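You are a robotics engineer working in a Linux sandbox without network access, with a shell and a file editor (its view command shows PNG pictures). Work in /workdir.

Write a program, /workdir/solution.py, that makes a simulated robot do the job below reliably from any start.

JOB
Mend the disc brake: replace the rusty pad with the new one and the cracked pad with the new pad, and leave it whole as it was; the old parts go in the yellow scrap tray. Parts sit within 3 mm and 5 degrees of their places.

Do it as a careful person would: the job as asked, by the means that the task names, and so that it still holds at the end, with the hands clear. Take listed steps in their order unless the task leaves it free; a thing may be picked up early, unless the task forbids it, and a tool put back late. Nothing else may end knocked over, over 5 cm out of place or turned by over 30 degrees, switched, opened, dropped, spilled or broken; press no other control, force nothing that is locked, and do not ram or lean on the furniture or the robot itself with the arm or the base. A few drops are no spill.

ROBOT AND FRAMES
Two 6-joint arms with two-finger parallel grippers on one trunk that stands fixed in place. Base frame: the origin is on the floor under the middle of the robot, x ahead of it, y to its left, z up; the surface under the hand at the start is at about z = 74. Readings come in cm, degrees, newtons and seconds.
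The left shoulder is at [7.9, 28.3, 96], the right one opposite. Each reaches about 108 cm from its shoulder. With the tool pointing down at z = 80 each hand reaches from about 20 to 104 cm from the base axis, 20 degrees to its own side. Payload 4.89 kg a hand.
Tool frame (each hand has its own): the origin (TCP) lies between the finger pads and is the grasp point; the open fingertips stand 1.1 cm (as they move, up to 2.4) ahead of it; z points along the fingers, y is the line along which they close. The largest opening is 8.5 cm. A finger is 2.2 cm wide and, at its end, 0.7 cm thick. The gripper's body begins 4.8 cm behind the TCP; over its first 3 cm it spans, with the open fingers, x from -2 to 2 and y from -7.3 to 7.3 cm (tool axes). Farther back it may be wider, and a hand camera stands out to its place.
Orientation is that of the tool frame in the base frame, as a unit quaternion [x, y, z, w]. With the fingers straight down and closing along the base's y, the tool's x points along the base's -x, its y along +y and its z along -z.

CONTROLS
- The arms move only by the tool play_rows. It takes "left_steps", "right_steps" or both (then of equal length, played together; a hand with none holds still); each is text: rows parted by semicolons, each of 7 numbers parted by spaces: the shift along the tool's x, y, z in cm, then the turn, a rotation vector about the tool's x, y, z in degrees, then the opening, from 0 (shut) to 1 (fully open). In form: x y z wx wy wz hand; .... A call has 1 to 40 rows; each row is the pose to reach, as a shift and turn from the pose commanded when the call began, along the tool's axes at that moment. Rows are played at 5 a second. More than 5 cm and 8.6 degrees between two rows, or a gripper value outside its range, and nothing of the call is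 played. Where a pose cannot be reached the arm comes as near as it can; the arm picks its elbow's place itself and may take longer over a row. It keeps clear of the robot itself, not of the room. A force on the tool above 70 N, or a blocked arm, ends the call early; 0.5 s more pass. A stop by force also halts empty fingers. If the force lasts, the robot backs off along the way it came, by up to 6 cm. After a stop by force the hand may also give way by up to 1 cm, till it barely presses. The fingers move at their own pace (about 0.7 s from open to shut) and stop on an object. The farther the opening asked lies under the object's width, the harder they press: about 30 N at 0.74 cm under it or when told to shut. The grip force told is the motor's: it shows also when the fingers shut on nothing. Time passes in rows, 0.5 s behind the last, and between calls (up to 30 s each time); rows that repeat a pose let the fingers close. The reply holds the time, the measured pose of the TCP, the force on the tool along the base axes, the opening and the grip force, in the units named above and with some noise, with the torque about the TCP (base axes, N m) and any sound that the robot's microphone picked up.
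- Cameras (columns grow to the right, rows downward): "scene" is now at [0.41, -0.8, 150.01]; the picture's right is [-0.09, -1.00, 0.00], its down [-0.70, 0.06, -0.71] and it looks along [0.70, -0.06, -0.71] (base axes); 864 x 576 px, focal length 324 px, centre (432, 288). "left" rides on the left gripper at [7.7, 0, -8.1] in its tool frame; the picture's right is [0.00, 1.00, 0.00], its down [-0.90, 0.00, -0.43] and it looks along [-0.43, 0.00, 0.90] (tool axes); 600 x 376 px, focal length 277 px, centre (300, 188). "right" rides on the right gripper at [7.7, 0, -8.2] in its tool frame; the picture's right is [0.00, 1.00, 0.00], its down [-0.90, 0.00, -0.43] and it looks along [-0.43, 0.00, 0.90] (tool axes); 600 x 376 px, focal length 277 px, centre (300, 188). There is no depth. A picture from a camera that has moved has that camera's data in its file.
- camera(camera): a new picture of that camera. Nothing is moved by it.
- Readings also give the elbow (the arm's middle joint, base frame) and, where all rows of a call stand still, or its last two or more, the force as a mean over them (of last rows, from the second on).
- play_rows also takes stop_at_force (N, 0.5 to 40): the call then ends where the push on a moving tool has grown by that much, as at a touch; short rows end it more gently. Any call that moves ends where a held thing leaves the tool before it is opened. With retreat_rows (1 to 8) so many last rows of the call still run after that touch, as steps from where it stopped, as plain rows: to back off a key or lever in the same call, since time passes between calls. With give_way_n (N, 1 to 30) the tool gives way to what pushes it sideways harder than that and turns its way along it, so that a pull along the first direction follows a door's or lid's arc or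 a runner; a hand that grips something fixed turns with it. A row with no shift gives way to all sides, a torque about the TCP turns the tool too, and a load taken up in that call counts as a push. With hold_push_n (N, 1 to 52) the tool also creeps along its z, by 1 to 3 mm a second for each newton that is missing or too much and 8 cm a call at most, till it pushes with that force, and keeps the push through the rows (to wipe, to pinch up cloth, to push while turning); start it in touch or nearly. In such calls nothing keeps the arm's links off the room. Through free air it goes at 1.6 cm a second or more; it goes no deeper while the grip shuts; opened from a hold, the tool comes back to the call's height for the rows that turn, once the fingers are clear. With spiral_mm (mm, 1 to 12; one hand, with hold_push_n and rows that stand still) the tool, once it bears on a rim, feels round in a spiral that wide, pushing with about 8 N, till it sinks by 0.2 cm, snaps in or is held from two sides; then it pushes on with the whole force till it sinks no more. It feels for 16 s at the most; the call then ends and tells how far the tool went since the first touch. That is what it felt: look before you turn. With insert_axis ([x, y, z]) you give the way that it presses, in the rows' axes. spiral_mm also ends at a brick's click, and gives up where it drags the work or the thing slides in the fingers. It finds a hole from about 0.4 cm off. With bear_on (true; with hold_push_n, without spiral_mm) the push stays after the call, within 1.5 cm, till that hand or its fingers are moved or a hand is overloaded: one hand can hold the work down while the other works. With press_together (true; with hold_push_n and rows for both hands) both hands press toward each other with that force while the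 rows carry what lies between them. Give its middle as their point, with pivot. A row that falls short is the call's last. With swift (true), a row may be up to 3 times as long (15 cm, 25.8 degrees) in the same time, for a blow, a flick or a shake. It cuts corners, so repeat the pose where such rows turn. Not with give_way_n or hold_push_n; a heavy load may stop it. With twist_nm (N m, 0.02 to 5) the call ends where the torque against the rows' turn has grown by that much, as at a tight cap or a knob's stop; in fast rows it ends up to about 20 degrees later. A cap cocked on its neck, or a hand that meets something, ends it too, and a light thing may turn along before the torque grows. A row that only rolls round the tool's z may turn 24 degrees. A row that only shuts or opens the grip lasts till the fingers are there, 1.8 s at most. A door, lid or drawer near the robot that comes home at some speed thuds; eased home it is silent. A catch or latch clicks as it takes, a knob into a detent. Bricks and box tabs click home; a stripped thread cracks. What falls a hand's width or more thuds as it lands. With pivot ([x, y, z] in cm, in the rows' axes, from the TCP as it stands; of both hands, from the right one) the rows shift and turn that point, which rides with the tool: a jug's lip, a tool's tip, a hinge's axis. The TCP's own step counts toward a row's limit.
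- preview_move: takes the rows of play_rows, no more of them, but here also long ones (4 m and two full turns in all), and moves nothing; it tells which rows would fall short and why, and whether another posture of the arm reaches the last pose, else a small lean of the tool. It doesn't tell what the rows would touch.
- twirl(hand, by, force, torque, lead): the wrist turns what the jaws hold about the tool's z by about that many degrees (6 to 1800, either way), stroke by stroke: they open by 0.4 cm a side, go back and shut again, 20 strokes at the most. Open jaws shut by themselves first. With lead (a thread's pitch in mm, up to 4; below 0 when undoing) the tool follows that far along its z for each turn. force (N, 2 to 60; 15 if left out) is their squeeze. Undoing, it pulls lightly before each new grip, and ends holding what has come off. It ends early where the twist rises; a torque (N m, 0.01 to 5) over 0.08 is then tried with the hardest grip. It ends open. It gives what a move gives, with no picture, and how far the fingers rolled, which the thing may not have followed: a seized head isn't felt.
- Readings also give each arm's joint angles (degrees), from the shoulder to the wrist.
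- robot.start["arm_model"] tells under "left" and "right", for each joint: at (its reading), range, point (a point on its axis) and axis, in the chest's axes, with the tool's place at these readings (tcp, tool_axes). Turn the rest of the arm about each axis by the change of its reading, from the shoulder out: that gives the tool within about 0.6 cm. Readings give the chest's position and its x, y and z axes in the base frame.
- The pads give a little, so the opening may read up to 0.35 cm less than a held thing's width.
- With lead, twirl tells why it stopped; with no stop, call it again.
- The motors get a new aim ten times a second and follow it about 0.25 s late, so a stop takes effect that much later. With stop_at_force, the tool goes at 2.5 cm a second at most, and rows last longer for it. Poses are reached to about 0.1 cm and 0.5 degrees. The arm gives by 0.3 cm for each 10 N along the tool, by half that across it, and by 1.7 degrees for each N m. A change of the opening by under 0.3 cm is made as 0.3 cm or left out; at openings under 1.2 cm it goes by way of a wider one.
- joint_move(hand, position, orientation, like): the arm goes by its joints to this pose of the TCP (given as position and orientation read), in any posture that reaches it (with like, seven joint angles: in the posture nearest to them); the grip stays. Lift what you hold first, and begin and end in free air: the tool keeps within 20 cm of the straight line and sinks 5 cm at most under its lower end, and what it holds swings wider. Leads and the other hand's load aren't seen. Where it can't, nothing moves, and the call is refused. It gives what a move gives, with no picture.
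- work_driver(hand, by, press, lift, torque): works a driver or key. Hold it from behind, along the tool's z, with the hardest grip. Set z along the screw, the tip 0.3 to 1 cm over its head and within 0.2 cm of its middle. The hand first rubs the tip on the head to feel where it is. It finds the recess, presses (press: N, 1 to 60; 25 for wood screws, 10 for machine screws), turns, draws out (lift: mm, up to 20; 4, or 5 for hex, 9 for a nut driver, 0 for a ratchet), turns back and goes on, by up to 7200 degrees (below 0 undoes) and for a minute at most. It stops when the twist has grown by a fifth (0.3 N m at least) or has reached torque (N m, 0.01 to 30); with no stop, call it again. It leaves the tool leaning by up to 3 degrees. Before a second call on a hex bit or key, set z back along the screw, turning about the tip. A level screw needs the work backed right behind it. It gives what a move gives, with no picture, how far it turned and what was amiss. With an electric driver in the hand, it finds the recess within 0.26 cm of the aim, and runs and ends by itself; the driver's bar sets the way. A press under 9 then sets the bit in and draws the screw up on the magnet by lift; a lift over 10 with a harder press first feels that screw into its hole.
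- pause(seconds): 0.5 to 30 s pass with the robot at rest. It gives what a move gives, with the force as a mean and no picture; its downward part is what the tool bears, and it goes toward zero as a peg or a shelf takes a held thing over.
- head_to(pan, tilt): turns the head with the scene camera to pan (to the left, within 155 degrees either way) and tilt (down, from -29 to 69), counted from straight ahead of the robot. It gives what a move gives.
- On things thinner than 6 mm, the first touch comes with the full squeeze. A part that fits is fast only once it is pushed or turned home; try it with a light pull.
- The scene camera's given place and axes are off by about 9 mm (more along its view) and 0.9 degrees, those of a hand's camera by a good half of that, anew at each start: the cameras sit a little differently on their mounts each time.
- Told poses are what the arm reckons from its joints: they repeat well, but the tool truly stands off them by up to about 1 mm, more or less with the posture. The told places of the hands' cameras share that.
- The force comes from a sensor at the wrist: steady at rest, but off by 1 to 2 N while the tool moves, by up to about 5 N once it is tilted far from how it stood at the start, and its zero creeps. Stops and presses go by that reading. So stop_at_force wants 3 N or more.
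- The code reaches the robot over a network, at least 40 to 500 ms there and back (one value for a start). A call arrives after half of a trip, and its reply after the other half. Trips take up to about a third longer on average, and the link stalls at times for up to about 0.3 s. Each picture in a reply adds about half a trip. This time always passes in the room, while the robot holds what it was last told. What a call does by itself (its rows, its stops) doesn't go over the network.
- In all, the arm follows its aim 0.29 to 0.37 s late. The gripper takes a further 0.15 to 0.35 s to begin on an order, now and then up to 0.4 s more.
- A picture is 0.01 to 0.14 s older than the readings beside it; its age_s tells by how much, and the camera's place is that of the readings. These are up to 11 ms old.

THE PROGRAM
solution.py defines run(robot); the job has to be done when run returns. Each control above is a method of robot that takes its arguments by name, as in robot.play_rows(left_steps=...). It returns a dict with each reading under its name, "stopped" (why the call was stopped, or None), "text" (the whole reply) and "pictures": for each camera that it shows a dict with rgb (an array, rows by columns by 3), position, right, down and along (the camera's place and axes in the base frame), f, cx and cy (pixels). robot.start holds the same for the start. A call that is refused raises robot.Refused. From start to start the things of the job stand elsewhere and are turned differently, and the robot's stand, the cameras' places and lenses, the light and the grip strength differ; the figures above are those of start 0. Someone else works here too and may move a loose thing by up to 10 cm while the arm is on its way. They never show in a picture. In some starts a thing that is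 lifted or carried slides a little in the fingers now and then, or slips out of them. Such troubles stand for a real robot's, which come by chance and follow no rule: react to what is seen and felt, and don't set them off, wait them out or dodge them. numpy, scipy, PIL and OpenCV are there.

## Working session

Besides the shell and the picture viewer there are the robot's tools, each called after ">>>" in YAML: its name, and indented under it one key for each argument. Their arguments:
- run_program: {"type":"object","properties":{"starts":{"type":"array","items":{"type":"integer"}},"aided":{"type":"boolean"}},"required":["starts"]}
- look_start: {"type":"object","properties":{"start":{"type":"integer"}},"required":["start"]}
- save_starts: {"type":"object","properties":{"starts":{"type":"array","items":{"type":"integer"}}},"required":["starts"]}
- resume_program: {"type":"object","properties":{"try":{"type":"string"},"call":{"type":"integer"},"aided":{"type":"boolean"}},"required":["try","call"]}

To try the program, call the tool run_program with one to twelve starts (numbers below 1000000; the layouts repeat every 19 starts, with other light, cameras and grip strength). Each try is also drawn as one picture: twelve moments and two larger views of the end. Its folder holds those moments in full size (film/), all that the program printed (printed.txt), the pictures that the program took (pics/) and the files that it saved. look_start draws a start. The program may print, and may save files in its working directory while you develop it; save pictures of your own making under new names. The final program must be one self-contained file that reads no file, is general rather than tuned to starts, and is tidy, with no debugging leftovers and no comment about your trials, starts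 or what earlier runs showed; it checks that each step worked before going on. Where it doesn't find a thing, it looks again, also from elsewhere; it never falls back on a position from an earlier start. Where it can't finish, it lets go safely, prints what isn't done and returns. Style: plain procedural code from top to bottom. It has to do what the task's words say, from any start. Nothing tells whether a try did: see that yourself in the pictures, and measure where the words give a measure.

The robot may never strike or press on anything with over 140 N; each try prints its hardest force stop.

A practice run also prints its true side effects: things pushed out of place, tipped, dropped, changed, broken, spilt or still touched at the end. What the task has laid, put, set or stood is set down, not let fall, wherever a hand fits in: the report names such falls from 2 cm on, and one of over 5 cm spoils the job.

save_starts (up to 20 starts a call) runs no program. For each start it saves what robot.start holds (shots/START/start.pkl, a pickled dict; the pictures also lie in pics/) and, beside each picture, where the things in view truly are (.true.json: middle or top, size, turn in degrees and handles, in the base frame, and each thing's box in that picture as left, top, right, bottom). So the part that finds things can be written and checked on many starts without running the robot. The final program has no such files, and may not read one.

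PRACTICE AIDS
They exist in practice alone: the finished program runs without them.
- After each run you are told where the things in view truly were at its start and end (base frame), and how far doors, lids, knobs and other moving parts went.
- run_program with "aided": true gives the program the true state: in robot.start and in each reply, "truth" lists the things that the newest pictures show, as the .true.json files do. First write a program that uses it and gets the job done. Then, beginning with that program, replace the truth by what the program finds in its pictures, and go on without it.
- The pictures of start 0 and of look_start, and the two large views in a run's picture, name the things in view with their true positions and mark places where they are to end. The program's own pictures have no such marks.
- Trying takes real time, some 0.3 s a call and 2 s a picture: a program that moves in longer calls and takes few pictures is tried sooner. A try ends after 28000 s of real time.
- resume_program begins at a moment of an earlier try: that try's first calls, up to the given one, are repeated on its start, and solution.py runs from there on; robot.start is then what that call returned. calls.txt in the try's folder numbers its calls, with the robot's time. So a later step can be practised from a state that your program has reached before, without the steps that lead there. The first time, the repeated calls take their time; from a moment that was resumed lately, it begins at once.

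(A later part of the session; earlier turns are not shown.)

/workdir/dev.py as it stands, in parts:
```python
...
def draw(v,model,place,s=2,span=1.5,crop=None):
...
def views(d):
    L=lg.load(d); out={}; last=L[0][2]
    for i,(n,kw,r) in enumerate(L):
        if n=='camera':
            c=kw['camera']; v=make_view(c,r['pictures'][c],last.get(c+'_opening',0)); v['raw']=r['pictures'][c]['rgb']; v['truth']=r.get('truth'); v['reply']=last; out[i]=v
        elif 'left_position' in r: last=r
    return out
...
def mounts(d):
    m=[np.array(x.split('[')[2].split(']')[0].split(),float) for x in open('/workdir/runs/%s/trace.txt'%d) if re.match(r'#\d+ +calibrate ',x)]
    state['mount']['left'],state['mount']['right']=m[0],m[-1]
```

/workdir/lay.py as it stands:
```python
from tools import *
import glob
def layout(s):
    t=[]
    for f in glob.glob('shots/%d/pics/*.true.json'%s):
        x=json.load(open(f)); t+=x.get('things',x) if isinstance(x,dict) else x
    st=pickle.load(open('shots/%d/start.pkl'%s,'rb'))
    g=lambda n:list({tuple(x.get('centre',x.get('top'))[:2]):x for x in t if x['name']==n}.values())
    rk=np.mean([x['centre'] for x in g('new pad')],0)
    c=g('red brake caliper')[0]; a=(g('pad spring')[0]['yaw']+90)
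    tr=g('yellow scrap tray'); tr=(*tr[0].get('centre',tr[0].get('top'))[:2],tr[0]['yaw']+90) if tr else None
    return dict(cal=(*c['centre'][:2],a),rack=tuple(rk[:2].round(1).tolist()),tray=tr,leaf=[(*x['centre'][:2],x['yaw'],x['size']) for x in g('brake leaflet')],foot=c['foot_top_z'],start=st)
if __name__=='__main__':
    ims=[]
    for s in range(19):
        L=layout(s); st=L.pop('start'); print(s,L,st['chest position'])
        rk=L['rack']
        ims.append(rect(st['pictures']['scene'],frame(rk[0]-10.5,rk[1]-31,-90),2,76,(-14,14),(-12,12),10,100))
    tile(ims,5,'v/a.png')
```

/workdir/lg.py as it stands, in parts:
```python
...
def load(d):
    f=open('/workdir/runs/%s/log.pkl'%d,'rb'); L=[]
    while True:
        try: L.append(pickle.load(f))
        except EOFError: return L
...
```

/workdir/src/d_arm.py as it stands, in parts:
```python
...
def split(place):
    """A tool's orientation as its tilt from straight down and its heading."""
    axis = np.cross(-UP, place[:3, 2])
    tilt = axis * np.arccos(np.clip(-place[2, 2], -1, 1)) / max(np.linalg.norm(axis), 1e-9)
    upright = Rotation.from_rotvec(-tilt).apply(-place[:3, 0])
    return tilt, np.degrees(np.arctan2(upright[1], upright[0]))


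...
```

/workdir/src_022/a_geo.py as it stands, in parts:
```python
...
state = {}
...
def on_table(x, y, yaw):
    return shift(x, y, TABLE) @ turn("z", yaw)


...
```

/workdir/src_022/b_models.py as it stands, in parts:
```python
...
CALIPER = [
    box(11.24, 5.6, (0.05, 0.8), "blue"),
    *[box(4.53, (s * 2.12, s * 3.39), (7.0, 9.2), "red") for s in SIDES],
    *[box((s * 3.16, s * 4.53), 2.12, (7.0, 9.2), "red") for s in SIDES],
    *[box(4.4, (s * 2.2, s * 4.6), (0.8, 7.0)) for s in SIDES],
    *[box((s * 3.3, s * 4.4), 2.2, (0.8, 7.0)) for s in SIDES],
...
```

```bash
cd /workdir && cat src/e_find.py
```

```text
# ---------------------------------------------------------------- finding

SEARCH_STEP = {"caliper": 1.0, "tray": 1.0, "rack": 0.5, "block": 0.4, "spring": 0.3}
SEARCH_SWEEP = {"caliper": 60, "tray": 90, "rack": 20, "block": 10, "spring": 90}


def look(name):
    picture = state["robot"].camera(camera=name)["pictures"][name]
    view = make_view(name, picture, reading(name, "opening") if name in HANDS else 0)
    if state["held"].get(name):
        pixels = project(view, apply(tool(name), load_shape(name)))
        cv2.fillConvexPoly(view["clear"], cv2.convexHull(pixels.astype(np.int32)), 0)
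    return view


def scan(name, near, reach, view=None):
    """Find a thing with the head camera; turn the head and look wider where it doesn't show."""
    for attempt, pan in enumerate((None, 0, 14, -14)):
        if attempt:
            bearing = np.degrees(np.arctan2(near[1], near[0]))
            state["reply"] = state["robot"].head_to(pan=bearing + pan, tilt=42)
        if attempt or view is None:
            view = look("scene")
        pose, score = search(view, state["models"][name], (*near, 0), reach + 5 * attempt,
                             SEARCH_SWEEP[name], 1.3 * SEARCH_STEP[name])
        if score > 0.3:
            state["places"][name] = on_table(*pose)
            return
    raise Trouble(f"the {name} is not to be seen")


def best_fit(view, name, near):
    """The place near another at which a hand camera's view shows a thing, or None."""
    model = state["models"][name]
    guesses = [search(view, model, flat(near), *window)[0] for window in ((0.8, 2, 0.25), (11, 25, SEARCH_STEP[name]))]
    close, far = (refine([view], model, guess) for guess in guesses)
    place, share = far if far[1] > close[1] + 0.12 else close
    return place if share > 0.3 else None


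def agree(place, other_place, distance, degrees):
    return place is not None and (abs(flat(inverse(other_place) @ place)) < (distance, distance, degrees)).all()


def sight(view, name):
    """Update a thing's place from a view; False if the view doesn't show it."""
    place = best_fit(view, name, state["places"][name])
    if place is not None:
        state["places"][name] = place
    return place is not None


def middle(name):
    top = max(high[2] for _, high, colour in state["models"][name] if colour)
    return apply(state["places"][name], (0, 0, 0.8 * top))


def viewpoint(hand, target, distance, swing=0, pitch=0, side=0):
    """A pose from which the hand's camera sees a point clear of the fingers."""
    bearing = np.degrees(np.arctan2(*(target - state["arms"][hand]["point"][0])[1::-1]))

    def options():
        for lean, extra in itertools.product((0, 10, 20, 30, 40, 50), range(0, 20, 2)):
            back = shift(0.24 * (distance + extra) - 7.7, side, 8.1 - 0.97 * (distance + extra))
            pose = shift(*target) @ turn("z", bearing) @ pointing(swing, pitch, lean) @ back
            if raised(hand, pose)[2, 3] == pose[2, 3]:
                yield pose, hand, [pose], 1
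    return choose(options(), "take a look")


def locate(hand, name):
    """Find a thing afresh with a hand's camera, from several sides if need be."""
    for attempt, swing in enumerate((0, 45, -45, 0)):
        if attempt == 2:
            park(hand)
            scan(name, state["places"][name][:2, 3], 15)
        travel(hand, viewpoint(hand, middle(name), 24 + 2 * attempt, swing), within=1)
        if sight(look(hand), name):
            return
    raise Trouble(f"the {name} is not to be seen")


def hover(hand, name, pose):
    """Bring the hand to a pose in a thing's own axes; give the thing's place as seen from there."""
    slant = np.degrees(np.arccos(-pose[2, :3] @ (-0.43, 0, 0.9)))
    pose = pose @ turn("y", max(0, slant - 58))
    for _ in range(4):
        before = state["places"][name]
        travel(hand, before @ pose)
        if not sight(look(hand), name):
            locate(hand, name)
        elif agree(state["places"][name], before, 1.2, 5):
            return state["places"][name]
    raise Trouble(f"the {name} can't be made out from close by")


def calibrate_hand(hand):
    """Look at the caliper from several sides, to learn how the hand's camera sits on its mount."""
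    for _ in range(3):
        locate(hand, "caliper")
        views = []
        for stand in ((26, 0, 0, 0), (15, 0, -5, 0), (21, 75, 0, 9), (16, 75, 20, -4), (21, -75, 0, -9), (16, -75, 20, 4)):
            try:
                travel(hand, viewpoint(hand, middle("caliper"), *stand), within=1)
                views.append(look(hand))
            except Trouble:
                continue
        if len(views) > 2:
            place = calibrate(views, state["places"]["caliper"])
            fits = [fit for fit in (best_fit(view, "caliper", place) for view in views) if fit is not None]
            if len(fits) >= max(3, len(views) - 1) and all(agree(fit, place, 0.6, 3) for fit in fits):
                state["places"]["caliper"] = place
                return
        state["mount"][hand] = np.zeros(6)
    raise Trouble(f"the {hand} camera's views of the caliper don't agree")


def survey():
    """Find the brake and, around it, the rack, the pin block and the tray."""
    for hand in HANDS:
        park(hand)
    view = look("scene")
    scan("caliper", (80, 0), 36, view)
    for name, offset, reach in (("rack", (0, 18), 18), ("block", (-6, -14), 16), ("tray", (0, -28), 26)):
        scan(name, state["places"]["caliper"][:2, 3] + offset, reach, view)
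    for hand, others in (("left", ["rack"]), ("right", ["tray", "block"])):
        calibrate_hand(hand)
        for name in others:
            locate(hand, name)
        park(hand)
```

```bash
cd /workdir && cat src/f_skills.py
```

```text
# ---------------------------------------------------------------- handling

GIVE = 0.014


def other(hand):
    return HANDS[hand == "left"]


def pin_grip(lean, short=0.0):
    """The fingers on a pin's head; a short grip keeps their tips that much higher."""
    return shift(y=-1.4 + 1.2 * short) @ turn("y", -lean) @ shift(z=short) @ pointing(90, 30) @ shift(z=-1.75)


def tab_grip(heading, pitch):
    """The fingers on the two edges of a pad's tab, their tips just clear of its shoulders."""
    ahead = (0.95 - 1.1 * np.sin(np.radians(pitch))) / np.cos(np.radians(pitch))
    return shift(z=7.7) @ pointing(heading, pitch) @ shift(z=ahead - 2.35)


def hump_grip(heading, pitch):
    return shift(z=2.72) @ pointing(heading, pitch) @ shift(z=-1.35)


def grasp(hand, thing, seat, grip, kind, lookout=(0, 0, 7), lead=(0, 0, 3)):
    """Take a part from its seat in a thing, by way of a lookout and a lead; give the unloaded force reading."""
    pose, part = seat @ grip, PARTS[kind]
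    for _ in range(3):
        set_fingers(hand, part["opening"])
        place = hover(hand, thing, shift(*lookout) @ pose)
        settle(hand, place @ shift(*lead) @ pose)
        if move(hand, place @ pose, step=0.5, guard=6, rest=4):
            zero = load_on(hand, np.eye(4))
            set_fingers(hand, 0)
            if abs(reading(hand, "opening") - part["width"]) < 0.25:
                state["held"][hand] = {"kind": kind, "at": inverse(grip)}
                return zero
            set_fingers(hand, part["opening"])
        move(hand, place @ shift(*lead) @ pose, step=1)
    raise Trouble(f"the {kind} can't be gripped")


def felt(hand, axes, zero):
    """Force and torque on the tool beyond an earlier reading, along the axes of a place."""
    return load_on(hand, axes) - zero @ axes[:3, :3]


def lift_out(hand, zero, height):
    """Give way to what pushes the gripped part sideways, then draw it straight up."""
    nudge(hand, np.eye(4), GIVE * felt(hand, np.eye(4), zero)[0] * (1, 1, 0), step=0.3)
    if not nudge(hand, np.eye(4), height * UP, step=0.5, guard=14):
        raise Trouble(f"the {state['held'][hand]['kind']} is stuck")


def release(hand, back=4.0):
    """Open the fingers and draw them off along their length."""
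    opening = PARTS[state["held"][hand]["kind"]]["opening"]
    state["held"][hand] = None
    set_fingers(hand, opening)
    nudge(hand, tool(hand), (0, 0, -back), step=1, rest=0)


def lower(hand, goal, spare=1.2):
    """Lower the held part until it bears; give how far above the goal that was."""
    settle(hand, shift(z=spare) @ goal)
    move(hand, shift(z=-0.8) @ goal, step=0.15, guard=3, rest=0)
    return tool(hand)[2, 3] - goal[2, 3]


def held_at(hand, seat):
    """Where the held part is, along the axes of a seat."""
    return (inverse(seat) @ tool(hand) @ state["held"][hand]["at"])[:3, 3]


def carry_to(hand, place, **options):
    return move(hand, place @ inverse(state["held"][hand]["at"]), **options)


def enter(hand, place, rim, steps):
    """Feel the held part into an opening whose rim it meets this high over a place.

    Where it bears on the rim, the torque tells on which side, and it goes on by steps in x, y and yaw.
    Gives the place over which it went in and the unloaded force reading.
    """
    grip = inverse(state["held"][hand]["at"])
    height = lambda: held_at(hand, place)[2]
    start = min(height(), rim + 1.3)
    for _ in range(16):
        settle(hand, place @ shift(z=start) @ grip, within=0.25)
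        zero = load_on(hand, np.eye(4))
        carry_to(hand, place @ shift(z=rim - 0.85), step=0.2, guard=4, rest=3)
        for _ in range(9):
            force, torque = felt(hand, place, zero)
            if height() < rim - 0.65:
                return place, zero
            if force[2] > 3.5:
                break
            carry_to(hand, place @ shift(z=height() - 0.2), step=0.15, rest=4)
        torque = 100 * torque + np.cross(grip[:3, 3], force)
        x, y = np.array([-torque[1], torque[0]]) / max(force[2], 1)
        away = -np.sign([x, y, x * y if abs(x) > 1 else 0]) * steps
        place, start = place @ shift(*away[:2]) @ turn("z", away[2]), height() + 0.5
    raise Trouble(f"the {state['held'][hand]['kind']} doesn't go in")


def steady(side, against):
    """Hold the caliper down beside a pin with the left hand, leaning against the way the pin will go."""
    if state["steadied"] == (side, against):
        return
    park("right")
    poses = (shift(3.75 * side, 0.8, 9.25) @ pointing(-90, pitch, lean) @ shift(-1.1, 0, -2.4)
             for lean in (15, 25, 35) for pitch in (20, 32))
    pose = choose(((pose, "left", [state["places"]["caliper"] @ pose], 1) for pose in poses), "steady the caliper")
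    if state["steadied"]:
        state["steadied"] = None
        nudge("left", np.eye(4), 4 * UP, step=0.5, rest=0)
    set_fingers("left", 0)
    for _ in range(3):
        caliper = hover("left", "caliper", shift(z=8) @ pose)
        goal = caliper @ pose
        settle("left", shift(z=3) @ goal)
        zero = load_on("left", np.eye(4))
        if not move("left", shift(z=-0.8) @ goal, step=0.4, guard=5, rest=0) and tool("left")[2, 3] < goal[2, 3] + 0.8:
            state["steadied"] = (side, against)
            press = {"hold_push_n": 48, "bear_on": True, "insert_axis": list(-goal[2, :3])}
            play("left", [np.zeros(6)] * 10, **press)
            sideways = (felt("left", caliper, zero)[0] - (0, 6 * against, 0)) * (1, 1, 0)
            play("left", [np.r_[0.025 * sideways @ pose[:3, :3], 0, 0, 0]] * 8, **press)
            return
    raise Trouble("the caliper can't be steadied")


def let_caliper_go():
    if state["steadied"]:
        state["steadied"] = None
        nudge("left", np.eye(4), 4 * UP, step=0.5, rest=0)
    park("left")


# ---------------------------------------------------------------- the pins

PIN_LOOKOUT = (0, -5, 14)
HOLE_SEARCH = [(0, 0), (0, -0.25), (0, 0.25), (0, -0.5), (0.2, 0), (-0.2, 0), (0, 0.5), (0, -0.75), (0, 0.75), (0, 1)]


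def pin_lean(side):
    """How far the right hand leans so as to reach along a pin's whole stroke."""
    seat = state["places"]["caliper"] @ PIN_SEAT[side]
    strokes = {lean: [seat @ shift(*at) @ pin_grip(lean) for at in ((0, 0, 0), (0, -9, 0), PIN_LOOKOUT)] for lean in (20, 28, 36)}
    return choose(((lean, "right", stroke, room(stroke, 2.4, ["caliper"])) for lean, stroke in strokes.items()), "work the pin")


def groove(side):
    """A seat for a pin in the block, with its head at the end that has room, and the grip's lean and shortness."""
    def options():
        for short, yaw, lean in itertools.product((0, 0.3, 0.55), (0, 180), (15, 22, 6)):
            way = np.cos(np.radians(yaw))
            seat = turn("z", yaw) @ shift(2.0 * side * way, -3.4, 1.9)
            pose = state["places"]["block"] @ seat @ pin_grip(lean * way, short)
            yield (seat, lean * way, short), "right", [pose, shift(z=9) @ pose], room([pose], 2.4, ["block"]) + 0.2
    return choose(options(), "lay the pin down")


def follow(axes, advance, zero, **options):
    """Move the pin along its hole by a short step, giving way to the side forces."""
    force = felt("right", axes, zero)[0]
    return nudge("right", axes, (GIVE * force[0], advance, GIVE * force[2]), step=0.25, rest=3, **options)


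def pull_pin(side):
    steady(side, -1)
    lean = pin_lean(side)
    zero = grasp("right", "caliper", PIN_SEAT[side], pin_grip(lean), "pin", PIN_LOOKOUT, (0, -3, 0))
    seat = state["places"]["caliper"] @ PIN_SEAT[side]
    for _ in range(30):
        offset = held_at("right", seat)
        if offset[1] < -8.2:
            return
        if offset[1] > -4.5:
            state["hole"][side] = offset * (1, 0, 1)
        follow(seat, -0.15 if offset[1] > -0.1 else -0.5 if offset[1] > -5 else -1.2, zero)
    raise Trouble("the pin doesn't come out")


def lay_pin(side):
    seat, lean, short = state["grooves"][side] = groove(side)
    if seat[0, 0] < 0:
        let_caliper_go()
    pose = seat @ pin_grip(lean)
    state["held"]["right"]["at"] = inverse(pin_grip(lean))
    goal = hover("right", "block", shift(z=9) @ pose) @ pose
    if not -0.6 < lower("right", goal, spare=1.6) < 0.6 + short:
        raise Trouble("the pin misses its groove")
    release("right")


def take_pin(side):
    seat, lean, short = state["grooves"][side]
    if seat[0, 0] < 0:
        let_caliper_go()
    else:
        steady(side, 1)
    grasp("right", "block", seat, pin_grip(lean, short), "pin", (0, 0, 9))
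    nudge("right", np.eye(4), 1.5 * UP, step=0.5, rest=0)


def push_pin(side):
    """Feed the held pin through the caliper, both pads and over the spring."""
    steady(side, 1)
    state["snapped"] = False
    grip = pin_grip(pin_lean(side), state["grooves"][side][2])
    state["held"]["right"]["at"] = inverse(grip)
    seat = hover("right", "caliper", shift(*PIN_LOOKOUT) @ PIN_SEAT[side] @ grip) @ PIN_SEAT[side] @ shift(*state["hole"][side])
    carry_to("right", seat @ shift(0, -8.5, 3), rest=0)
    to_go = lambda: -held_at("right", seat)[1]
    for x, z in HOLE_SEARCH:
        settle("right", seat @ shift(x, -7.6, z) @ grip)
        zero = load_on("right", np.eye(4))
        for _ in range(40):
            follow(seat, min(0.4, to_go()), zero)
            push = -felt("right", seat, zero)[0, 1]
            missed = push > 7 if to_go() > 4.6 else to_go() < 2 and push < 3
            if missed or to_go() < 0.5 or push > 0.5 * reading("right", "finger_force"):
                break
        if not missed and to_go() < 3.8:
            return
        nudge("right", seat, (0, to_go() - 7.6, 0), step=0.4)
    raise Trouble("the pin doesn't find its hole")


def press_pin(side):
    """Push the pin home with the shut fingertips, and check how deep it sits."""
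    seat = state["places"]["caliper"] @ PIN_SEAT[side] @ shift(*state["hole"][side])
    pose = shift(y=-1.8) @ pointing(90, 30, pin_lean(side)) @ shift(1.1, 0, -2.4)
    out = lambda: -(inverse(seat) @ tool("right") @ inverse(pose))[1, 3]
    state["held"]["right"] = None
    set_fingers("right", PARTS["pin"]["opening"])
    move("right", seat @ shift(y=-out() - 3.6) @ pose, step=1)
    set_fingers("right", 0)
    if reading("right", "opening") > 0.4:
        set_fingers("right", PARTS["pin"]["opening"])
        nudge("right", seat, (0, -2, 0), step=1)
        set_fingers("right", 0)
    zero = load_on("right", np.eye(4))
    move("right", seat @ pose, step=0.4, guard=4)
    for _ in range(24):
        if -felt("right", seat, zero)[0, 1] > (16 if state["snapped"] else 38) or out() < -1.2:
            break
        nudge("right", seat, (0, 0.35, 0), step=0.2, rest=3)
    home = state["snapped"] or abs(out()) < 0.2
    nudge("right", seat, (0, -4, 0), step=1, rest=0)
    if not home:
        raise Trouble("the pin doesn't go home")


# ---------------------------------------------------------------- the spring

def spring_ways(hand):
    for pitch, heading in itertools.product((0, 8, 15), (-90, 90) if hand == "left" else (90, -90)):
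        yield hump_grip(heading, pitch)


def plan_spring():
    """The hand, the grip and a free spot on the table for the spring."""
    def options():
        seat = state["places"]["caliper"] @ SPRING_SEAT
        for hand in HANDS:
            for grip in spring_ways(hand):
                if ease(hand, [seat @ grip]) > 6:
                    for x, y in itertools.product((-13, -16), (0, 6, -6)):
                        spot = state["places"]["rack"] @ shift(x, y)
                        gap = min(clearance(apply(spot, filled(SPRING))), room([spot @ grip], 2.8) + 2) - 2
                        yield (hand, grip, spot), hand, [seat @ grip, shift(z=7) @ seat @ grip, spot @ grip], gap
    return choose(options(), "take the spring out")


def remove_spring():
    hand, grip, spot = plan_spring()
    park(other(hand))
    lift_out(hand, grasp(hand, "caliper", SPRING_SEAT, grip, "spring"), 4.5)
    travel(hand, shift(z=3) @ spot @ grip)
    if abs(lower(hand, spot @ grip)) > 0.6:
        raise Trouble("the spring's spot on the table isn't free")
    state["places"]["spring"] = spot
    release(hand)
    return hand, grip


def refit_spring(hand, grip):
    park(other(hand))
    lift_out(hand, grasp(hand, "spring", np.eye(4), grip, "spring"), 1)
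    del state["places"]["spring"]
    seat = hover(hand, "caliper", shift(z=8) @ SPRING_SEAT @ grip) @ SPRING_SEAT
    place, _ = enter(hand, seat, 3.7, (0, 0.1, 0))
    place, _ = enter(hand, place, 1.52, (0, 0.06, 0.7))
    if carry_to(hand, place @ shift(z=-0.6), step=0.2, guard=5, rest=0):
        raise Trouble("the spring doesn't meet its seat")
    release(hand, 5)


# ---------------------------------------------------------------- the pads

def laid_in_tray(quarter, spot, heading, tilt):
    """A pad that leans on its lower edge in the tray, falling toward the heading of its grip."""
    edge = shift(y=-0.25) if heading > 0 else shift(y=-1.15) @ turn("z", 180)
    return turn("z", 90 * quarter) @ shift(spot * (3.3 if quarter % 2 else 3.9), -4.4, 0.4) @ turn("x", -tilt) @ edge


def plan_scrap(side):
    """The hand, the grip, the way to lay an old pad in the tray and its tilt on the way down."""
    def options(spots):
        seat, tray = state["places"]["caliper"] @ PAD_SEAT[side], state["places"]["tray"]
        grips = [(hand, heading, tab_grip(heading, pitch))
                 for hand in HANDS[::-1] for pitch in (25, 15, 35, 45) for heading in (90, -90)]
        taken = [[shift(z=z) @ seat @ grip for z in (0, 10)] for _, _, grip in grips]
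        usable = [(*entry, poses) for entry, poses in zip(grips, taken) if ease(entry[0], poses) > 6]
        for tilt, (hand, heading, grip, poses), (quarter, spot) in itertools.product((30, 55, 68), usable, spots):
            way = (quarter, spot, heading)
            laid = [tray @ shift(z=z) @ laid_in_tray(*way, t) @ grip for z, t in ((13, tilt), (0, tilt), (0, 72))]
            yield (hand, grip, way, tilt), hand, laid + poses, min(room(laid, 3.2) + 0.2, room(poses, 3.2, ["caliper"]))
    anywhere = list(itertools.product((0, 2, 1, 3), SIDES))
    if state["scrapped"]:
        quarter, spot, _ = state["scrapped"][0]
        with contextlib.suppress(Trouble):
            return choose(options([(quarter, -spot), ((quarter + 2) % 4, spot)]), "lay the pads side by side")
    return choose(options(anywhere), "take the old pad to the tray")


def scrap_pad(side):
    hand, grip, way, tilt = plan_scrap(side)
    park(other(hand))
    lift_out(hand, grasp(hand, "caliper", PAD_SEAT[side], grip, "pad"), 7.5)
    tray = hover(hand, "tray", shift(z=13) @ laid_in_tray(*way, tilt) @ grip)
    above = lower(hand, tray @ laid_in_tray(*way, tilt) @ grip, spare=2)
    for tilt in np.linspace(tilt, 72, 4)[1:]:
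        if not move(hand, tray @ shift(z=max(above, 0)) @ laid_in_tray(*way, tilt) @ grip, step=0.5, guard=8, rest=0):
            break
    release(hand)
    state["scrapped"].append(way)


def plan_new_pad(side):
    """The hand, the grip and the slot of the rack for the pad of one side."""
    def options():
        seat = state["places"]["caliper"] @ PAD_SEAT[side]
        for slot in sorted(state["stock"], key=lambda slot: slot != side):
            for hand, pitch, heading in itertools.product(HANDS, (15, 25, 35, 45), (-90 * side, 90 * side)):
                grip = tab_grip(heading, pitch)
                taken, fitted = state["places"]["rack"] @ IN_RACK[slot] @ grip, seat @ grip
                poses = [taken, fitted, shift(z=12) @ taken, shift(z=11) @ fitted]
                yield (hand, grip, slot), hand, poses, min(room([taken], 3.2, ["rack"]), room([fitted], 3.2, ["caliper"]))
    return choose(options(), "bring the new pad to the caliper")


def fit_pad(side):
    hand, grip, slot = plan_new_pad(side)
    park(other(hand))
    lift_out(hand, grasp(hand, "rack", IN_RACK[slot], grip, "pad"), 3)
    state["stock"].remove(slot)
    state["models"]["rack"] = RACK[:1] + [part for s in state["stock"] for part in placed(PAD, IN_RACK[s])]
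    seat = hover(hand, "caliper", shift(z=10.5) @ PAD_SEAT[side] @ grip) @ PAD_SEAT[side]
    place, zero = enter(hand, seat @ shift(y=-0.6), 6.45, (0.07, 0, 0))
    place = place @ shift(y=0.6)
    for outward, tilt in ((0.3, 6), (0.55, 9), (0.15, 4), (0.8, 12)):
        for z in (5.6, 4.1):
            carry_to(hand, place @ shift(0, outward, z) @ turn("x", tilt), step=0.2, guard=7, rest=3)
            place = place @ shift(x=GIVE * felt(hand, place, zero)[0, 0])
        for z in (held_at(hand, place)[2], 3.3, 2.2, 1.2, -0.6):
            free = carry_to(hand, place @ shift(0, 0.05, z), step=0.2, guard=7, rest=3)
            place = place @ shift(*GIVE * felt(hand, place, zero)[0, :2])
            if not free and held_at(hand, place)[2] < 1.2:
                release(hand)
                return
        if free:
            break
        carry_to(hand, place @ shift(0, -0.1, 5.6), step=0.4)
    raise Trouble("the new pad doesn't go down to its seat")
```

```bash
cd /workdir && cat src/g_run.py; cat mk.sh; cat hooks.py; cat x2.py; cat dev.py; cat tr.sh; cat lg.py
```

```text
# ---------------------------------------------------------------- the job

def begin(robot):
    state.clear()
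    state.update(robot=robot, reply=robot.start, places={}, arms={}, hole={}, grooves={}, scrapped=[], stock=list(SIDES), steadied=None, snapped=False,
                 grip=dict.fromkeys(HANDS, 1.0), held=dict.fromkeys(HANDS),
                 mount={name: np.zeros(6) for name in (*HANDS, "scene")},
                 models={"caliper": CALIPER, "rack": RACK, "block": BLOCK, "tray": TRAY, "spring": SPRING})
    chest = shift(*robot.start["chest position"])
    chest[:3, :3] = np.transpose(robot.start["chest axes"])
    for hand in HANDS:
        model = {key: np.array(value) for key, value in robot.start["arm_model"][hand].items()}
        real = np.linalg.norm(model["axis"], axis=1) > 0.5
        end = shift(*model["tcp"])
        end[:3, :3] = model["tool_axes"].T
        state["arms"][hand] = {"at": model["at"][real], "range": model["range"][real], "tool": chest @ end,
                               "point": apply(chest, model["point"][real]), "axis": unit(model["axis"][real] @ chest[:3, :3].T)}


def run(robot):
    begin(robot)
    survey()
    for side in SIDES:
        pull_pin(side)
        lay_pin(side)
    park("right")
    let_caliper_go()
    spring = remove_spring()
    for side in (1, -1):
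        scrap_pad(side)
        fit_pad(side)
    refit_spring(*spring)
    for hand in HANDS:
        park(hand)
    for side in (1, -1):
        take_pin(side)
        push_pin(side)
        press_pin(side)
    park("right")
    let_caliper_go()
#!/bin/sh
# sh mk.sh final | sh mk.sh dev [try call] [extra.py]
cd /workdir
cat src/*.py > solution.py
[ "$1" = final ] && exit 0
if [ -n "$2" ] && [ "$2" != - ]; then echo "REPLAY=('/workdir/runs/$2',$3)" >> solution.py; else echo "REPLAY=None" >> solution.py; fi
[ -n "$4" ] && cat $4 >> solution.py
cat hooks.py >> solution.py

# ======================= development hooks (not part of the final program)
import pickle as _pk, os as _os, traceback as _tb, time as _time
np.set_printoptions(suppress=True, linewidth=200, precision=2)
class _Tap:
    def __init__(s, robot, replay):
        s.real=robot; s.Refused=robot.Refused; s.n=0; s.f=open('log.pkl','wb'); s.old=[]; s.truth=None
        if replay:
            f=open(replay[0]+'/log.pkl','rb')
            for _ in range(replay[1]+1): s.old.append(_pk.load(f))
        s.start=s.old[0][2] if s.old else robot.start
        s.keep('start',{},s.start)
    def keep(s,name,kw,r):
        _pk.dump((name,kw,r),s.f); s.f.flush()
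        t=r.get('truth')
        if t: s.truth=t.get('things',t) if isinstance(t,dict) else t
    def __getattr__(s,name):
        def call(**kw):
            s.n+=1
            if s.n<len(s.old):
                if s.old[s.n][0]!=name or s.old[s.n][1]!=kw: _say('!! replay differs',name,s.old[s.n][0],always=True)
                r=s.old[s.n][2]
            else: r=getattr(s.real,name)(**kw)
            s.keep(name,kw,r); return r
        return call
_seen={}
_lines=open('trace.txt','w')
def _say(*a,always=False):
    r=state['robot']; t=' '.join(str(x) for x in ('#%d'%r.n,)+a)
    _lines.write(t+'\n'); _lines.flush()
    if always: print(t)
def _wrap(name,show=None,pre=False):
    f=globals()[name]
    def g(*a,**k):
        if pre: _say('==',name,*[x for x in a if isinstance(x,(str,int,float))],'t=%.0f'%state['reply']['clock'])
        try: r=f(*a,**k)
        except Trouble as e:
            if not getattr(e,'said',0): _say('TROUBLE in',name,type(e).__name__,e,always=True); e.said=1
            raise
        if show: _say(' ',name,show(r,*a,**k))
        return r
    globals()[name]=g
def _rel(hand):
    h=state['held'][hand]; P=tool(hand)@(h['at'] if h else np.eye(4))
    return '%s %s o%.2f F%s'%(hand[0],(inverse(state['places']['caliper'])@P)[:3,3].round(2),reading(hand,'opening'),load_on(hand,state['places']['caliper'])[0].round(1))
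def _true(words):
    return '; '.join('%s %s %s %s'%(x['name'],x.get('centre'),x.get('yaw'),x.get('tilt')) for x in (state['robot'].truth or []) if any(w in x['name'] for w in words))
def _install():
    G=globals()
    for n in STEPS_TRACED:
        if n in G: _wrap(n,pre=True)
    _wrap('scan',lambda r,name,*a:'%s %s'%(name,flat(state['places'][name])))
    _wrap('refine',lambda r,*a:'%s %.2f'%(flat(r[0]),r[1]))
    _wrap('sight',lambda r,v,name:'%s %s %s | %s'%(v['name'],name,r,_true([name[:4]]+(['new'] if name=='rack' else []))))
    _wrap('calibrate',lambda r,vs,p:'%s 0 %s'%(flat(r),state['mount'][vs[0]['name']]))
    _lk=G['look']
    def lk(name):
        v=_lk(name); h=state['held'].get(name); T=state['robot'].truth or []
        if h:
            P=inverse(tool(name)@h['at']); mid={'pin':(0,2.55,0),'pad':(0,-.45,4.3),'spring':(0,0,1.6)}[h['kind']]
            for x in T:
                if 'centre' in x and x['name'].endswith(h['kind']) and np.linalg.norm(apply(P,x['centre'])-mid)<4:
                    d=apply(P,x['centre'])-mid; _say('  inhand',x['name'],d.round(2),x['yaw'],x['tilt'],always=np.linalg.norm(d)>.35)
        for x in T:
            if x['name'] in ('red brake caliper','yellow scrap tray') and 'centre' in x:
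                o=_seen.get(x['name']); _seen[x['name']]=np.array(x['centre'])
                if o is not None and np.linalg.norm(o-x['centre'])>.8: _say('MOVED',x['name'],o,x['centre'],always=True)
        return v
    G['look']=lk
    _wrap('grasp',lambda r,h,*a,**k:_rel(h)+' grip %.0f'%reading(h,'finger_force'))
    _wrap('follow',lambda r,*a,**k:_rel('right'))
    _wrap('lower',lambda r,h,*a,**k:'%.2f'%r)
    _wrap('enter',lambda r,h,*a:'%s'%r[0])
    _wrap('felt',lambda r,h,*a:None)if 0 else None
    _mv=G['move']
    def mv(hand,goal,step=4.0,guard=None,rest=2):
        r=_mv(hand,goal,step,guard,rest)
        if guard or step<.22: _say('    move',_rel(hand),'T',load_on(hand,state['places']['caliper'])[1].round(2),'' if r else 'STOP')
        return r
    G['move']=mv
    if 'EXTRA' in G: EXTRA()
STEPS_TRACED='survey calibrate_hand locate steady pull_pin lay_pin take_pin push_pin press_pin remove_spring refit_spring scrap_pad fit_pad inspect recover'.split()
_run=run
def _after_drop():
    h=[h for h in HANDS if h+' hand' in (state['reply']['stopped'] or '')] or ['right']; h=h[0]; p=tool(h)[:3,3]; _say('drop at',p,always=True)
    try:
        look(h); nudge(h,np.eye(4),(0,0,8)); set_fingers(h,8.5); park(other(h))
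        for hd,z in ((0,104),(70,100)):
            travel(h,shift(p[0]-4,p[1],z)@pointing(hd,-10),within=1); look(h)
        park(h); look('scene')
    except Trouble as e: _say(e)
def run(robot):
    _install(); t=_time.time()
    try: _run(_Tap(robot,REPLAY))
    except Exception as e:
        _say('ENDED BY',_tb.format_exc()[-600:] if not isinstance(e,Trouble) else e,always=True)
        if isinstance(e,Dropped): _after_drop()
    _say('end t=%.0f real %.0f'%(state['reply']['clock'],_time.time()-t),always=True)
# data collection: let each part go at a random point of its carry, then photograph
import pickle
_rng=np.random.default_rng()
_travel0=travel
_arm={'on':False}
def travel(hand,goal,within=.3):
    if not(state['held'][hand] and _arm['on']): return _travel0(hand,goal,within)
    _arm['on']=False
    move(hand,raised(hand,tool(hand)),rest=0)
    st=tool(hand); hi=raised(hand,goal); f=_rng.uniform(.05,1)
    saved=globals()['play']; box_={}
    def grab(h,rows,**o): box_.setdefault('rows',rows); return True
    globals()['play']=grab; _move0(hand,hi,rest=2); globals()['play']=saved
    rows=box_['rows']; k=int(f*(len(rows)-2)); rows=rows[:k+3]
    op=PARTS[state['held'][hand]['kind']]['opening']/8.5
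    text=';'.join(' '.join('%.4f'%v for v in (*r,0 if i<k else op)) for i,r in enumerate(rows))
    state['grip'][hand]=op; state['held'][hand]=None
    state['reply']=state['robot'].play_rows(**{hand+'_steps':text})
    _arm['hand']=hand; _arm['f']=f
    raise Dropped('let go')
_move0=move
def _shots(label):
    hand=_arm['hand']; p=tool(hand)[:3,3]*(1,1,0)+(0,0,TABLE+2)
    set_fingers(hand,8.5)
    if hand=='right': nudge(hand,np.eye(4),(0,0,4)); let_caliper_go()
    ns=[]; T={}
    for stand in ((36,0,0),(34,75,15),(34,-75,15)):
        try: travel(hand,viewpoint(hand,p,*stand),within=1)
        except Trouble: continue
        look(hand); ns.append(state['robot'].n)
    pickle.dump(dict(label=label,hand=hand,at=p,calls=ns,f=_arm['f'],places=dict(state['places']),mount=dict(state['mount']),models=dict(state['models'])),_out); _out.flush()
    park(hand)
_out=open('drops.pkl','wb')
def run(robot):
    begin(robot); survey()
    def go(label,f,*a):
        _arm['on']=True
        try: f(*a)
        except Dropped:
            if _arm['on']: _arm['on']=False; _arm['hand']=[h for h in HANDS if h+' hand' in (state['reply']['stopped'] or '')+' right hand'][0]; _arm['f']=-1
            _shots(label)
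    for side in SIDES:
        pull_pin(side); go('pin%d'%side,lay_pin,side)
    let_caliper_go()
    go('spring',remove_spring)
    for side in (1,-1): go('old%d'%side,scrap_pad,side)
    for side in (1,-1): go('new%d'%side,fit_pad,side)
import pickle, glob, time, json, types
from PIL import Image
from tools import tile
import lay
for f in sorted(glob.glob('/workdir/src/*.py')): exec(compile(open(f).read(),f,'exec'))
np.set_printoptions(suppress=True,linewidth=200,precision=2)
def reset():
    state['mount']={n:np.zeros(6) for n in ('left','right','scene')}
reset()
def lv(f,cam=None):
    r=pickle.load(open(f,'rb')); cam=cam or list(r['pictures'])[0]
    o=r.get('readings',r).get(cam+'_opening',8.5)
    v=make_view(cam,r['pictures'][cam],o); v['raw']=r['pictures'][cam]['rgb']; v['truth']=r.get('truth'); return v
def draw(v,model,place,s=2,span=1.5,crop=None):
    im=cv2.resize(v['raw'],None,fx=s,fy=s,interpolation=cv2.INTER_CUBIC)
    P,O,C=outline(model,apply(inverse(place),camera_place(v)[:3,3]),.3)
    pp=project(v,apply(place,P))
    for q in pp: cv2.circle(im,(int((q[0]*s-.5)*16),int((q[1]*s-.5)*16)),10,(255,0,255),-1,cv2.LINE_AA,4)
    f=borders(v,model,place,span)
    for q in f[1]: cv2.circle(im,(int((q[0]*s-.5)*16),int((q[1]*s-.5)*16)),12,(0,255,0),-1,cv2.LINE_AA,4)
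    if crop:
        c=((pp.min(0)+pp.max(0))/2*s).astype(int); c=np.clip(c,crop,np.array(im.shape[1::-1])-crop); im=im[c[1]-crop:c[1]+crop,c[0]-crop:c[0]+crop]
    return im
def setup(s):
    L=lay.layout(s); begin(types.SimpleNamespace(start=L['start'])); rk=L['rack']
    state['places'].update(caliper=on_table(*L['cal']),rack=on_table(*rk,0),block=on_table(rk[0]-10.5,rk[1]-31,0),tray=on_table(*L['tray']))
    return L
import lg
def views(d):
    L=lg.load(d); out={}; last=L[0][2]
    for i,(n,kw,r) in enumerate(L):
        if n=='camera':
            c=kw['camera']; v=make_view(c,r['pictures'][c],last.get(c+'_opening',0)); v['raw']=r['pictures'][c]['rgb']; v['truth']=r.get('truth'); v['reply']=last; out[i]=v
        elif 'left_position' in r: last=r
    return out
import re
def mounts(d):
    m=[np.array(x.split('[')[2].split(']')[0].split(),float) for x in open('/workdir/runs/%s/trace.txt'%d) if re.match(r'#\d+ +calibrate ',x)]
    state['mount']['left'],state['mount']['right']=m[0],m[-1]
#!/bin/sh
# sh tr.sh run from to
awk -v a=$2 -v b=${3:-9999} '{n=substr($1,2)+0; if(n>=a&&n<=b)print}' /workdir/runs/$1/trace.txt | sed -E 's/ +/ /g; s/\| .*//' | cut -c1-130
import pickle,sys
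def load(d):
    f=open('/workdir/runs/%s/log.pkl'%d,'rb'); L=[]
    while True:
        try: L.append(pickle.load(f))
        except EOFError: return L
if __name__=='__main__':
    L=load(sys.argv[1])
    for i in range(int(sys.argv[2]),min(len(L),int(sys.argv[3])+1)):
        n,kw,r=L[i]; h='left' if 'left_steps' in kw else 'right'
        if n!='play_rows': print(i,n,kw); continue
        rows=kw[h+'_steps'].split(';')
        print(i,h[0],len(rows),' '.join('%.2f'%float(x) for x in rows[-1].split()),{k:v for k,v in kw.items() if 'steps' not in k} or '','->',r[h+'_position'],r.get(h+'_mean force',r[h+'_force']),r[h+'_opening'],r[h+'_joint angles'] if len(sys.argv)>4 else '',r['stopped'] or '',[l for l in r['text'].split('\n') if not l.startswith(('left','right','chest','head','clock','stopped'))] or '')
```

```bash
cd /workdir && ls runs | tail -20; sh tr.sh 025_start32 20; cat runs/025_start32/printed.txt
```

```text
023_start12
023_start13
023_start14
023_start15
023_start16
023_start17
023_start18
023_start4
023_start6
023_start7
023_start9
024_start18
025_start21
025_start22
025_start24
025_start26
025_start28
025_start30
025_start32
025_start35
#20 == calibrate_hand right t=46
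#20 == locate right caliper t=46
#22 refine [79.26 11.15 -0.33] 0.62
#22 refine [78.87 11.1 -0.78] 0.58
#22 sight right caliper True 
#34 calibrate [78.1 10.94 0.23] 0 [ 0.27 -0.97 -0.05 -0.16 0.38 -0.38]
#34 refine [78.09 10.92 0.31] 0.82
#34 refine [78.09 10.92 0.31] 0.82
#34 refine [78.04 10.95 0.67] 0.68
#34 refine [78.03 10.95 0.67] 0.70
#34 refine [78.12 10.95 0.32] 0.84
#34 refine [78.12 10.95 0.32] 0.84
#34 refine [78.09 10.93 -0.15] 0.81
#34 refine [78.09 10.93 -0.17] 0.82
#34 refine [78.14 11.01 -0.04] 0.86
#34 refine [78.14 11.01 -0.04] 0.86
#34 refine [78.09 10.93 0.17] 0.82
#34 refine [78.09 10.93 0.17] 0.82
#34 == locate right tray t=75
#36 refine [ 78.85 -15.66 -2.1 ] 0.69
#36 refine [ 78.85 -15.66 -2.11] 0.68
#36 sight right tray True 
#36 == locate right block t=81
#38 refine [70.89 1.62 0.13] 0.97
#38 refine [70.89 1.62 0.12] 0.97
#38 sight right block True 
#39 == pull_pin -1 t=91
#39 == steady -1 -1 t=91
#42 refine [78.21 10.8 -0.16] 0.86
#42 refine [78.21 10.8 -0.16] 0.85
#42 sight left caliper True 
#44 move l [-4.41 0.64 11.74] o0.00 F[-0.2 -2.1 -0.3] T [ 0.13 -0.15 0.1 ] STOP
#49 refine [78.1 11.38 -1.23] 0.46
#49 refine [78.1 11.38 -1.22] 0.46
#49 sight right caliper True 
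#51 move r [-2.46 -5.95 9.84] o2.40 F[-1.1 -5.3 1.7] T [-0.07 -0.06 -0.07] STOP
#55 refine [78.08 11.35 -1.2 ] 0.44
#55 refine [78.08 11.35 -1.2 ] 0.44
#55 sight right caliper True 
#57 move r [-2.46 -5.96 9.81] o2.40 F[-0.8 -4.8 1.5] T [-0.08 0.08 0.01] STOP
#61 refine [78.09 11.35 -1.23] 0.43
#61 refine [78.09 11.35 -1.23] 0.43
#61 sight right caliper True 
#63 move r [-2.52 -5.93 9.71] o2.40 F[-1.7 -4.3 1.4] T [-0.18 0.05 -0.06] STOP
#64 TROUBLE in grasp Trouble the pin can't be gripped
#64 ENDED BY the pin can't be gripped
#64 end t=150 real 190
#64 ENDED BY the pin can't be gripped
#64 end t=150 real 190
```

```bash
cd /workdir && cat > t7.py <<'E'
from dev import *
d='025_start32'
V=views(d); mounts(d)
print(state['mount'])
ims=[]
for i in (42,49):
    v=V[i]; 
    print(i,[ (x['name'],x.get('centre'),x.get('yaw')) for x in (v['truth']['things'] if isinstance(v['truth'],dict) else v['truth']) if 'caliper' in x['name'] or 'pin' in x['name']])
v=V[49]
ims=[draw(v,CALIPER,on_table(78.1,11.38,-1.23)),draw(v,CALIPER,on_table(78.1,10.94,0.23))]
Image.fromarray(np.vstack(ims)).save('v/a.png')
E
python t7.py; python lg.py 025_start32 39 53
```

```text
{'left': array([ 0.21, -0.11,  1.25, -0.6 , -0.25,  0.1 ]), 'right': array([ 0.27, -0.97, -0.05, -0.16,  0.38, -0.38]), 'scene': array([0., 0., 0., 0., 0., 0.])}
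42 [('red brake caliper', [78.2, 10.9, 78.6], 90.0), ('pad pin', [76.2, 10.1, 82.4], -90.0), ('pad pin', [80.2, 10.1, 82.4], -90.0), ('idler spindle', [69.0, -45.5, 76.2], -90.0)]
49 [('red brake caliper', [78.2, 10.9, 78.6], -61.0), ('pad pin', [76.2, 10.1, 82.4], -87.0), ('pad pin', [80.2, 10.1, 82.4], -87.0)]
39 r 25 45.95 -28.39 -16.15 -0.12 -0.00 34.69 1.00  -> [50.17, -46.11, 106.87] [0.75, -0.4, 0.28] 8.52   
40 l 6 0.00 0.00 0.00 0.00 0.00 0.00 0.00  -> [49.96, 45.89, 106.96] [0.18, -0.48, -0.38] 0.0   
41 l 25 -23.68 -34.41 13.15 4.10 -27.41 90.80 0.00  -> [73.73, 11.57, 93.78] [-0.97, -0.84, -1.27] 0.0   
42 camera {'camera': 'left'}
43 l 5 1.51 -1.25 4.59 0.24 0.03 0.62 0.00  -> [73.76, 11.43, 88.84] [-0.5, -0.99, -1.0] 0.0   
44 l 15 1.26 -0.98 3.50 0.08 0.17 0.17 0.00 {'stop_at_force': 5} -> [73.8, 11.45, 85.74] [-0.2, -2.1, -0.3] 0.0  stopped in row 13 (left hand): the force on the tool changed by as much as was asked; the commanded pose now lies on the row's line, as far along as the tool got 
45 l 10 0.00 0.00 0.00 0.00 0.00 0.00 0.00 {'hold_push_n': 48, 'bear_on': True, 'insert_axis': [np.float64(0.33036608954935226), np.float64(-0.2588190451025207), np.float64(0.9076733711903685)]} -> [73.75, 11.46, 85.71] [-8.15, -0.88, 37.25] 0.0   
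46 l 8 0.13 -0.18 -0.10 0.00 0.00 0.00 0.00 {'hold_push_n': 48, 'bear_on': True, 'insert_axis': [np.float64(0.33036608954935226), np.float64(-0.2588190451025207), np.float64(0.9076733711903685)]} -> [73.75, 11.45, 85.72] [-5.76, -5.39, 47.45] 0.0   
47 r 6 0.00 0.00 0.00 0.00 0.00 0.00 0.28  -> [50.15, -46.13, 106.89] [0.27, -0.19, 0.51] 2.4   
48 r 28 -25.62 46.12 9.46 -8.11 -38.49 -91.65 0.28  -> [75.68, 0.11, 97.72] [0.12, 0.47, 1.6] 2.4   
49 camera {'camera': 'right'}
50 r 9 4.22 4.97 12.56 0.64 0.38 0.52 0.28  -> [75.38, 2.78, 83.75] [0.22, 1.08, 1.9] 2.4   
51 r 13 -2.61 -0.05 1.45 -0.01 0.23 0.29 0.28 {'stop_at_force': 6} -> [75.51, 5.49, 83.84] [-1.24, -5.24, 1.71] 2.4  stopped in row 11 (right hand): the force on the tool changed by as much as was asked; the commanded pose now lies on the row's line, as far along as the tool got 
52 r 7 2.37 0.06 -1.35 0.26 -0.51 -0.07 0.28  -> [75.39, 2.75, 83.83] [0.05, 0.89, 1.1] 2.4   
53 r 3 -2.92 -2.13 -5.17 0.00 -0.00 0.00 0.28  -> [75.37, 2.74, 90.11] [0.2, 1.2, 1.0] 2.4   
```

View /workdir/v/a.png

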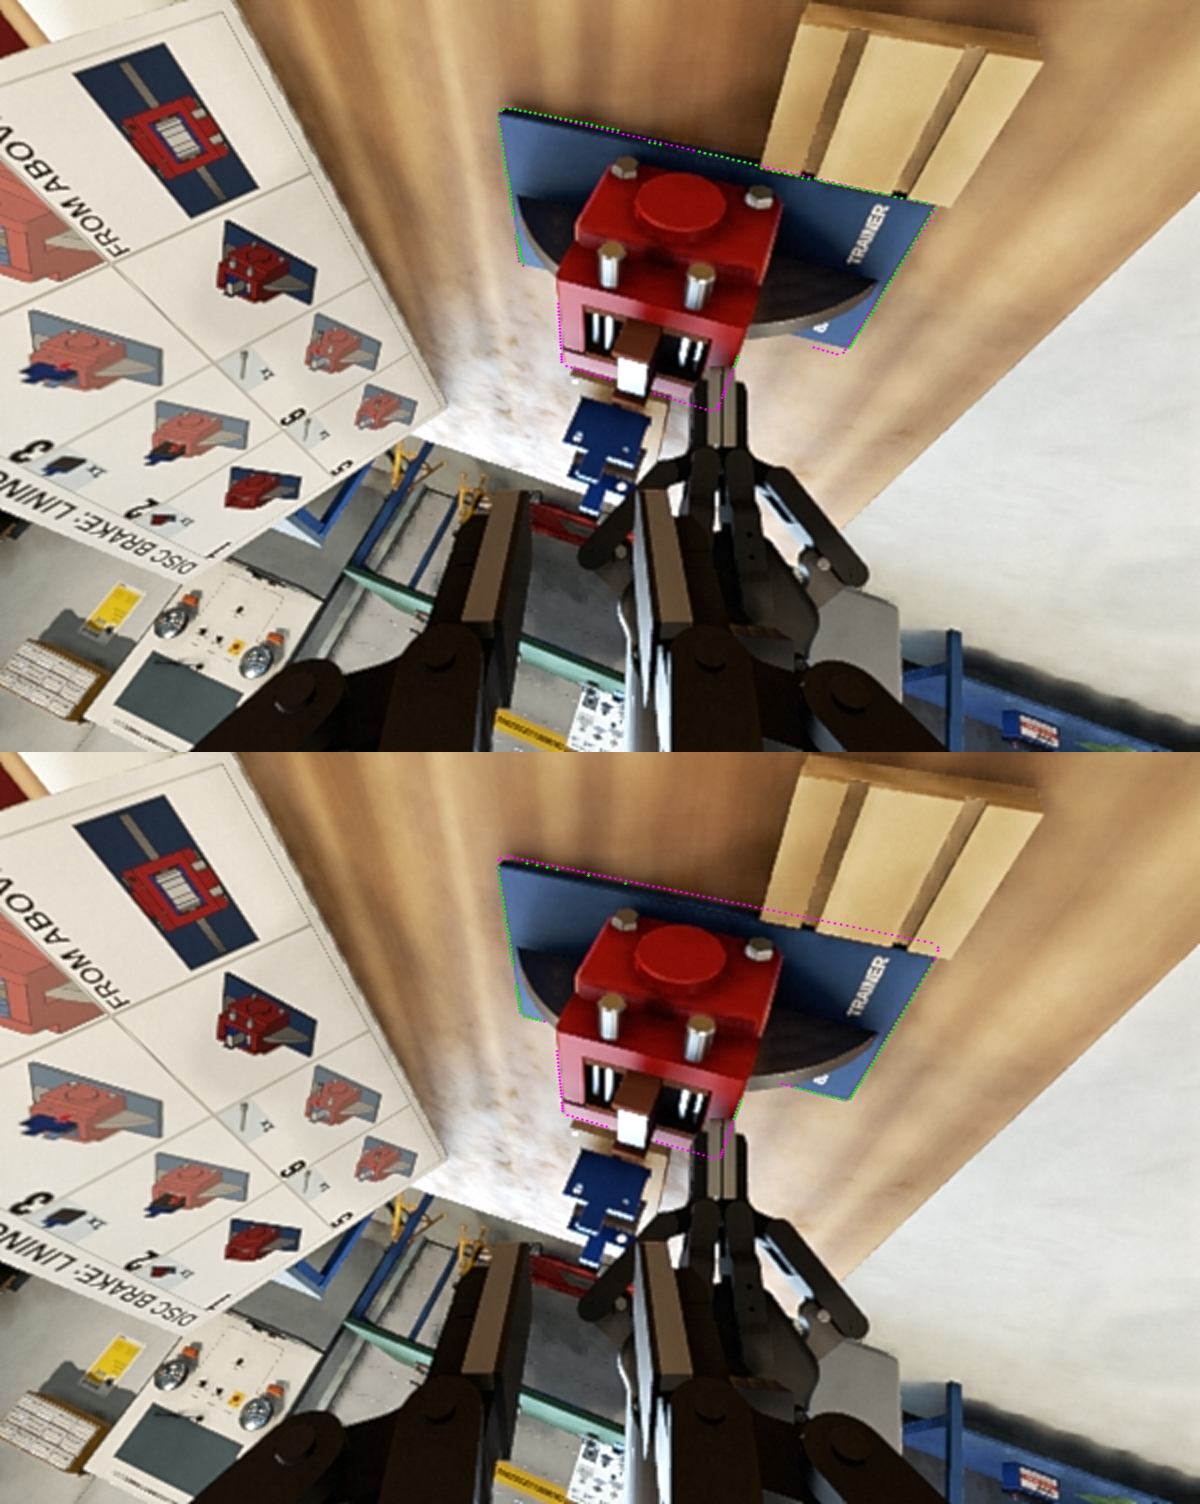

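```bash
cd /workdir && nproc && free -g | head -2 && cat > t8a.py <<'E'
# build a set of caliper sightings: view, reference pose, mounts, other places
from dev import *
import os
out=[]
for d in sorted(os.listdir('runs')):
    if d[:3] not in ('022','023','025') or not os.path.exists('runs/%s/trace.txt'%d): continue
    T=open('runs/%s/trace.txt'%d).read().split('\n')
    L=lg.load(d); mounts(d)
    cal=[x for x in T if re.match(r'#\d+ +calibrate ',x)]
    n0=int(cal[-1].split()[0][1:]); 
    ref=np.array(cal[-1].split('[')[1].split(']')[0].split(),float)
    s=int(d.split('start')[1]); lo=lay.layout(s%19)
    for x in T:
        m=re.match(r'#(\d+) +sight (\w+) caliper',x)
        if m and int(m.group(1))>n0:
            i=int(m.group(1)); r=L[i][2]; cam=m.group(2)
            last=[q[2] for q in L[:i] if 'left_position' in q[2]][-1]
            t=r['truth']; t=t['things'] if isinstance(t,dict) else t
            c=[q for q in t if q['name']=='red brake caliper']
            if not c: continue
            out.append(dict(run=d,i=i,cam=cam,pic=r['pictures'][cam],opening=last[cam+'_opening'],grip=last[cam+'_finger_force'],reply={k:v for k,v in last.items() if k not in('pictures','truth')},true=np.array(c[0]['centre'][:2]),ref=ref,mount=state['mount'][cam].copy(),truth=t,lay={k:lo[k] for k in ('cal','rack','tray')}))
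print(len(out)); pickle.dump(out,open('sightings.pkl','wb'))
E
python t8a.py; ls -la sightings.pkl
```

```text
2
               total        used        free      shared  buff/cache   available
Mem:               3           0           3           0           0           3
285
-rw-r--r-- 1 agent agent 194177568 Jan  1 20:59 sightings.pkl
```

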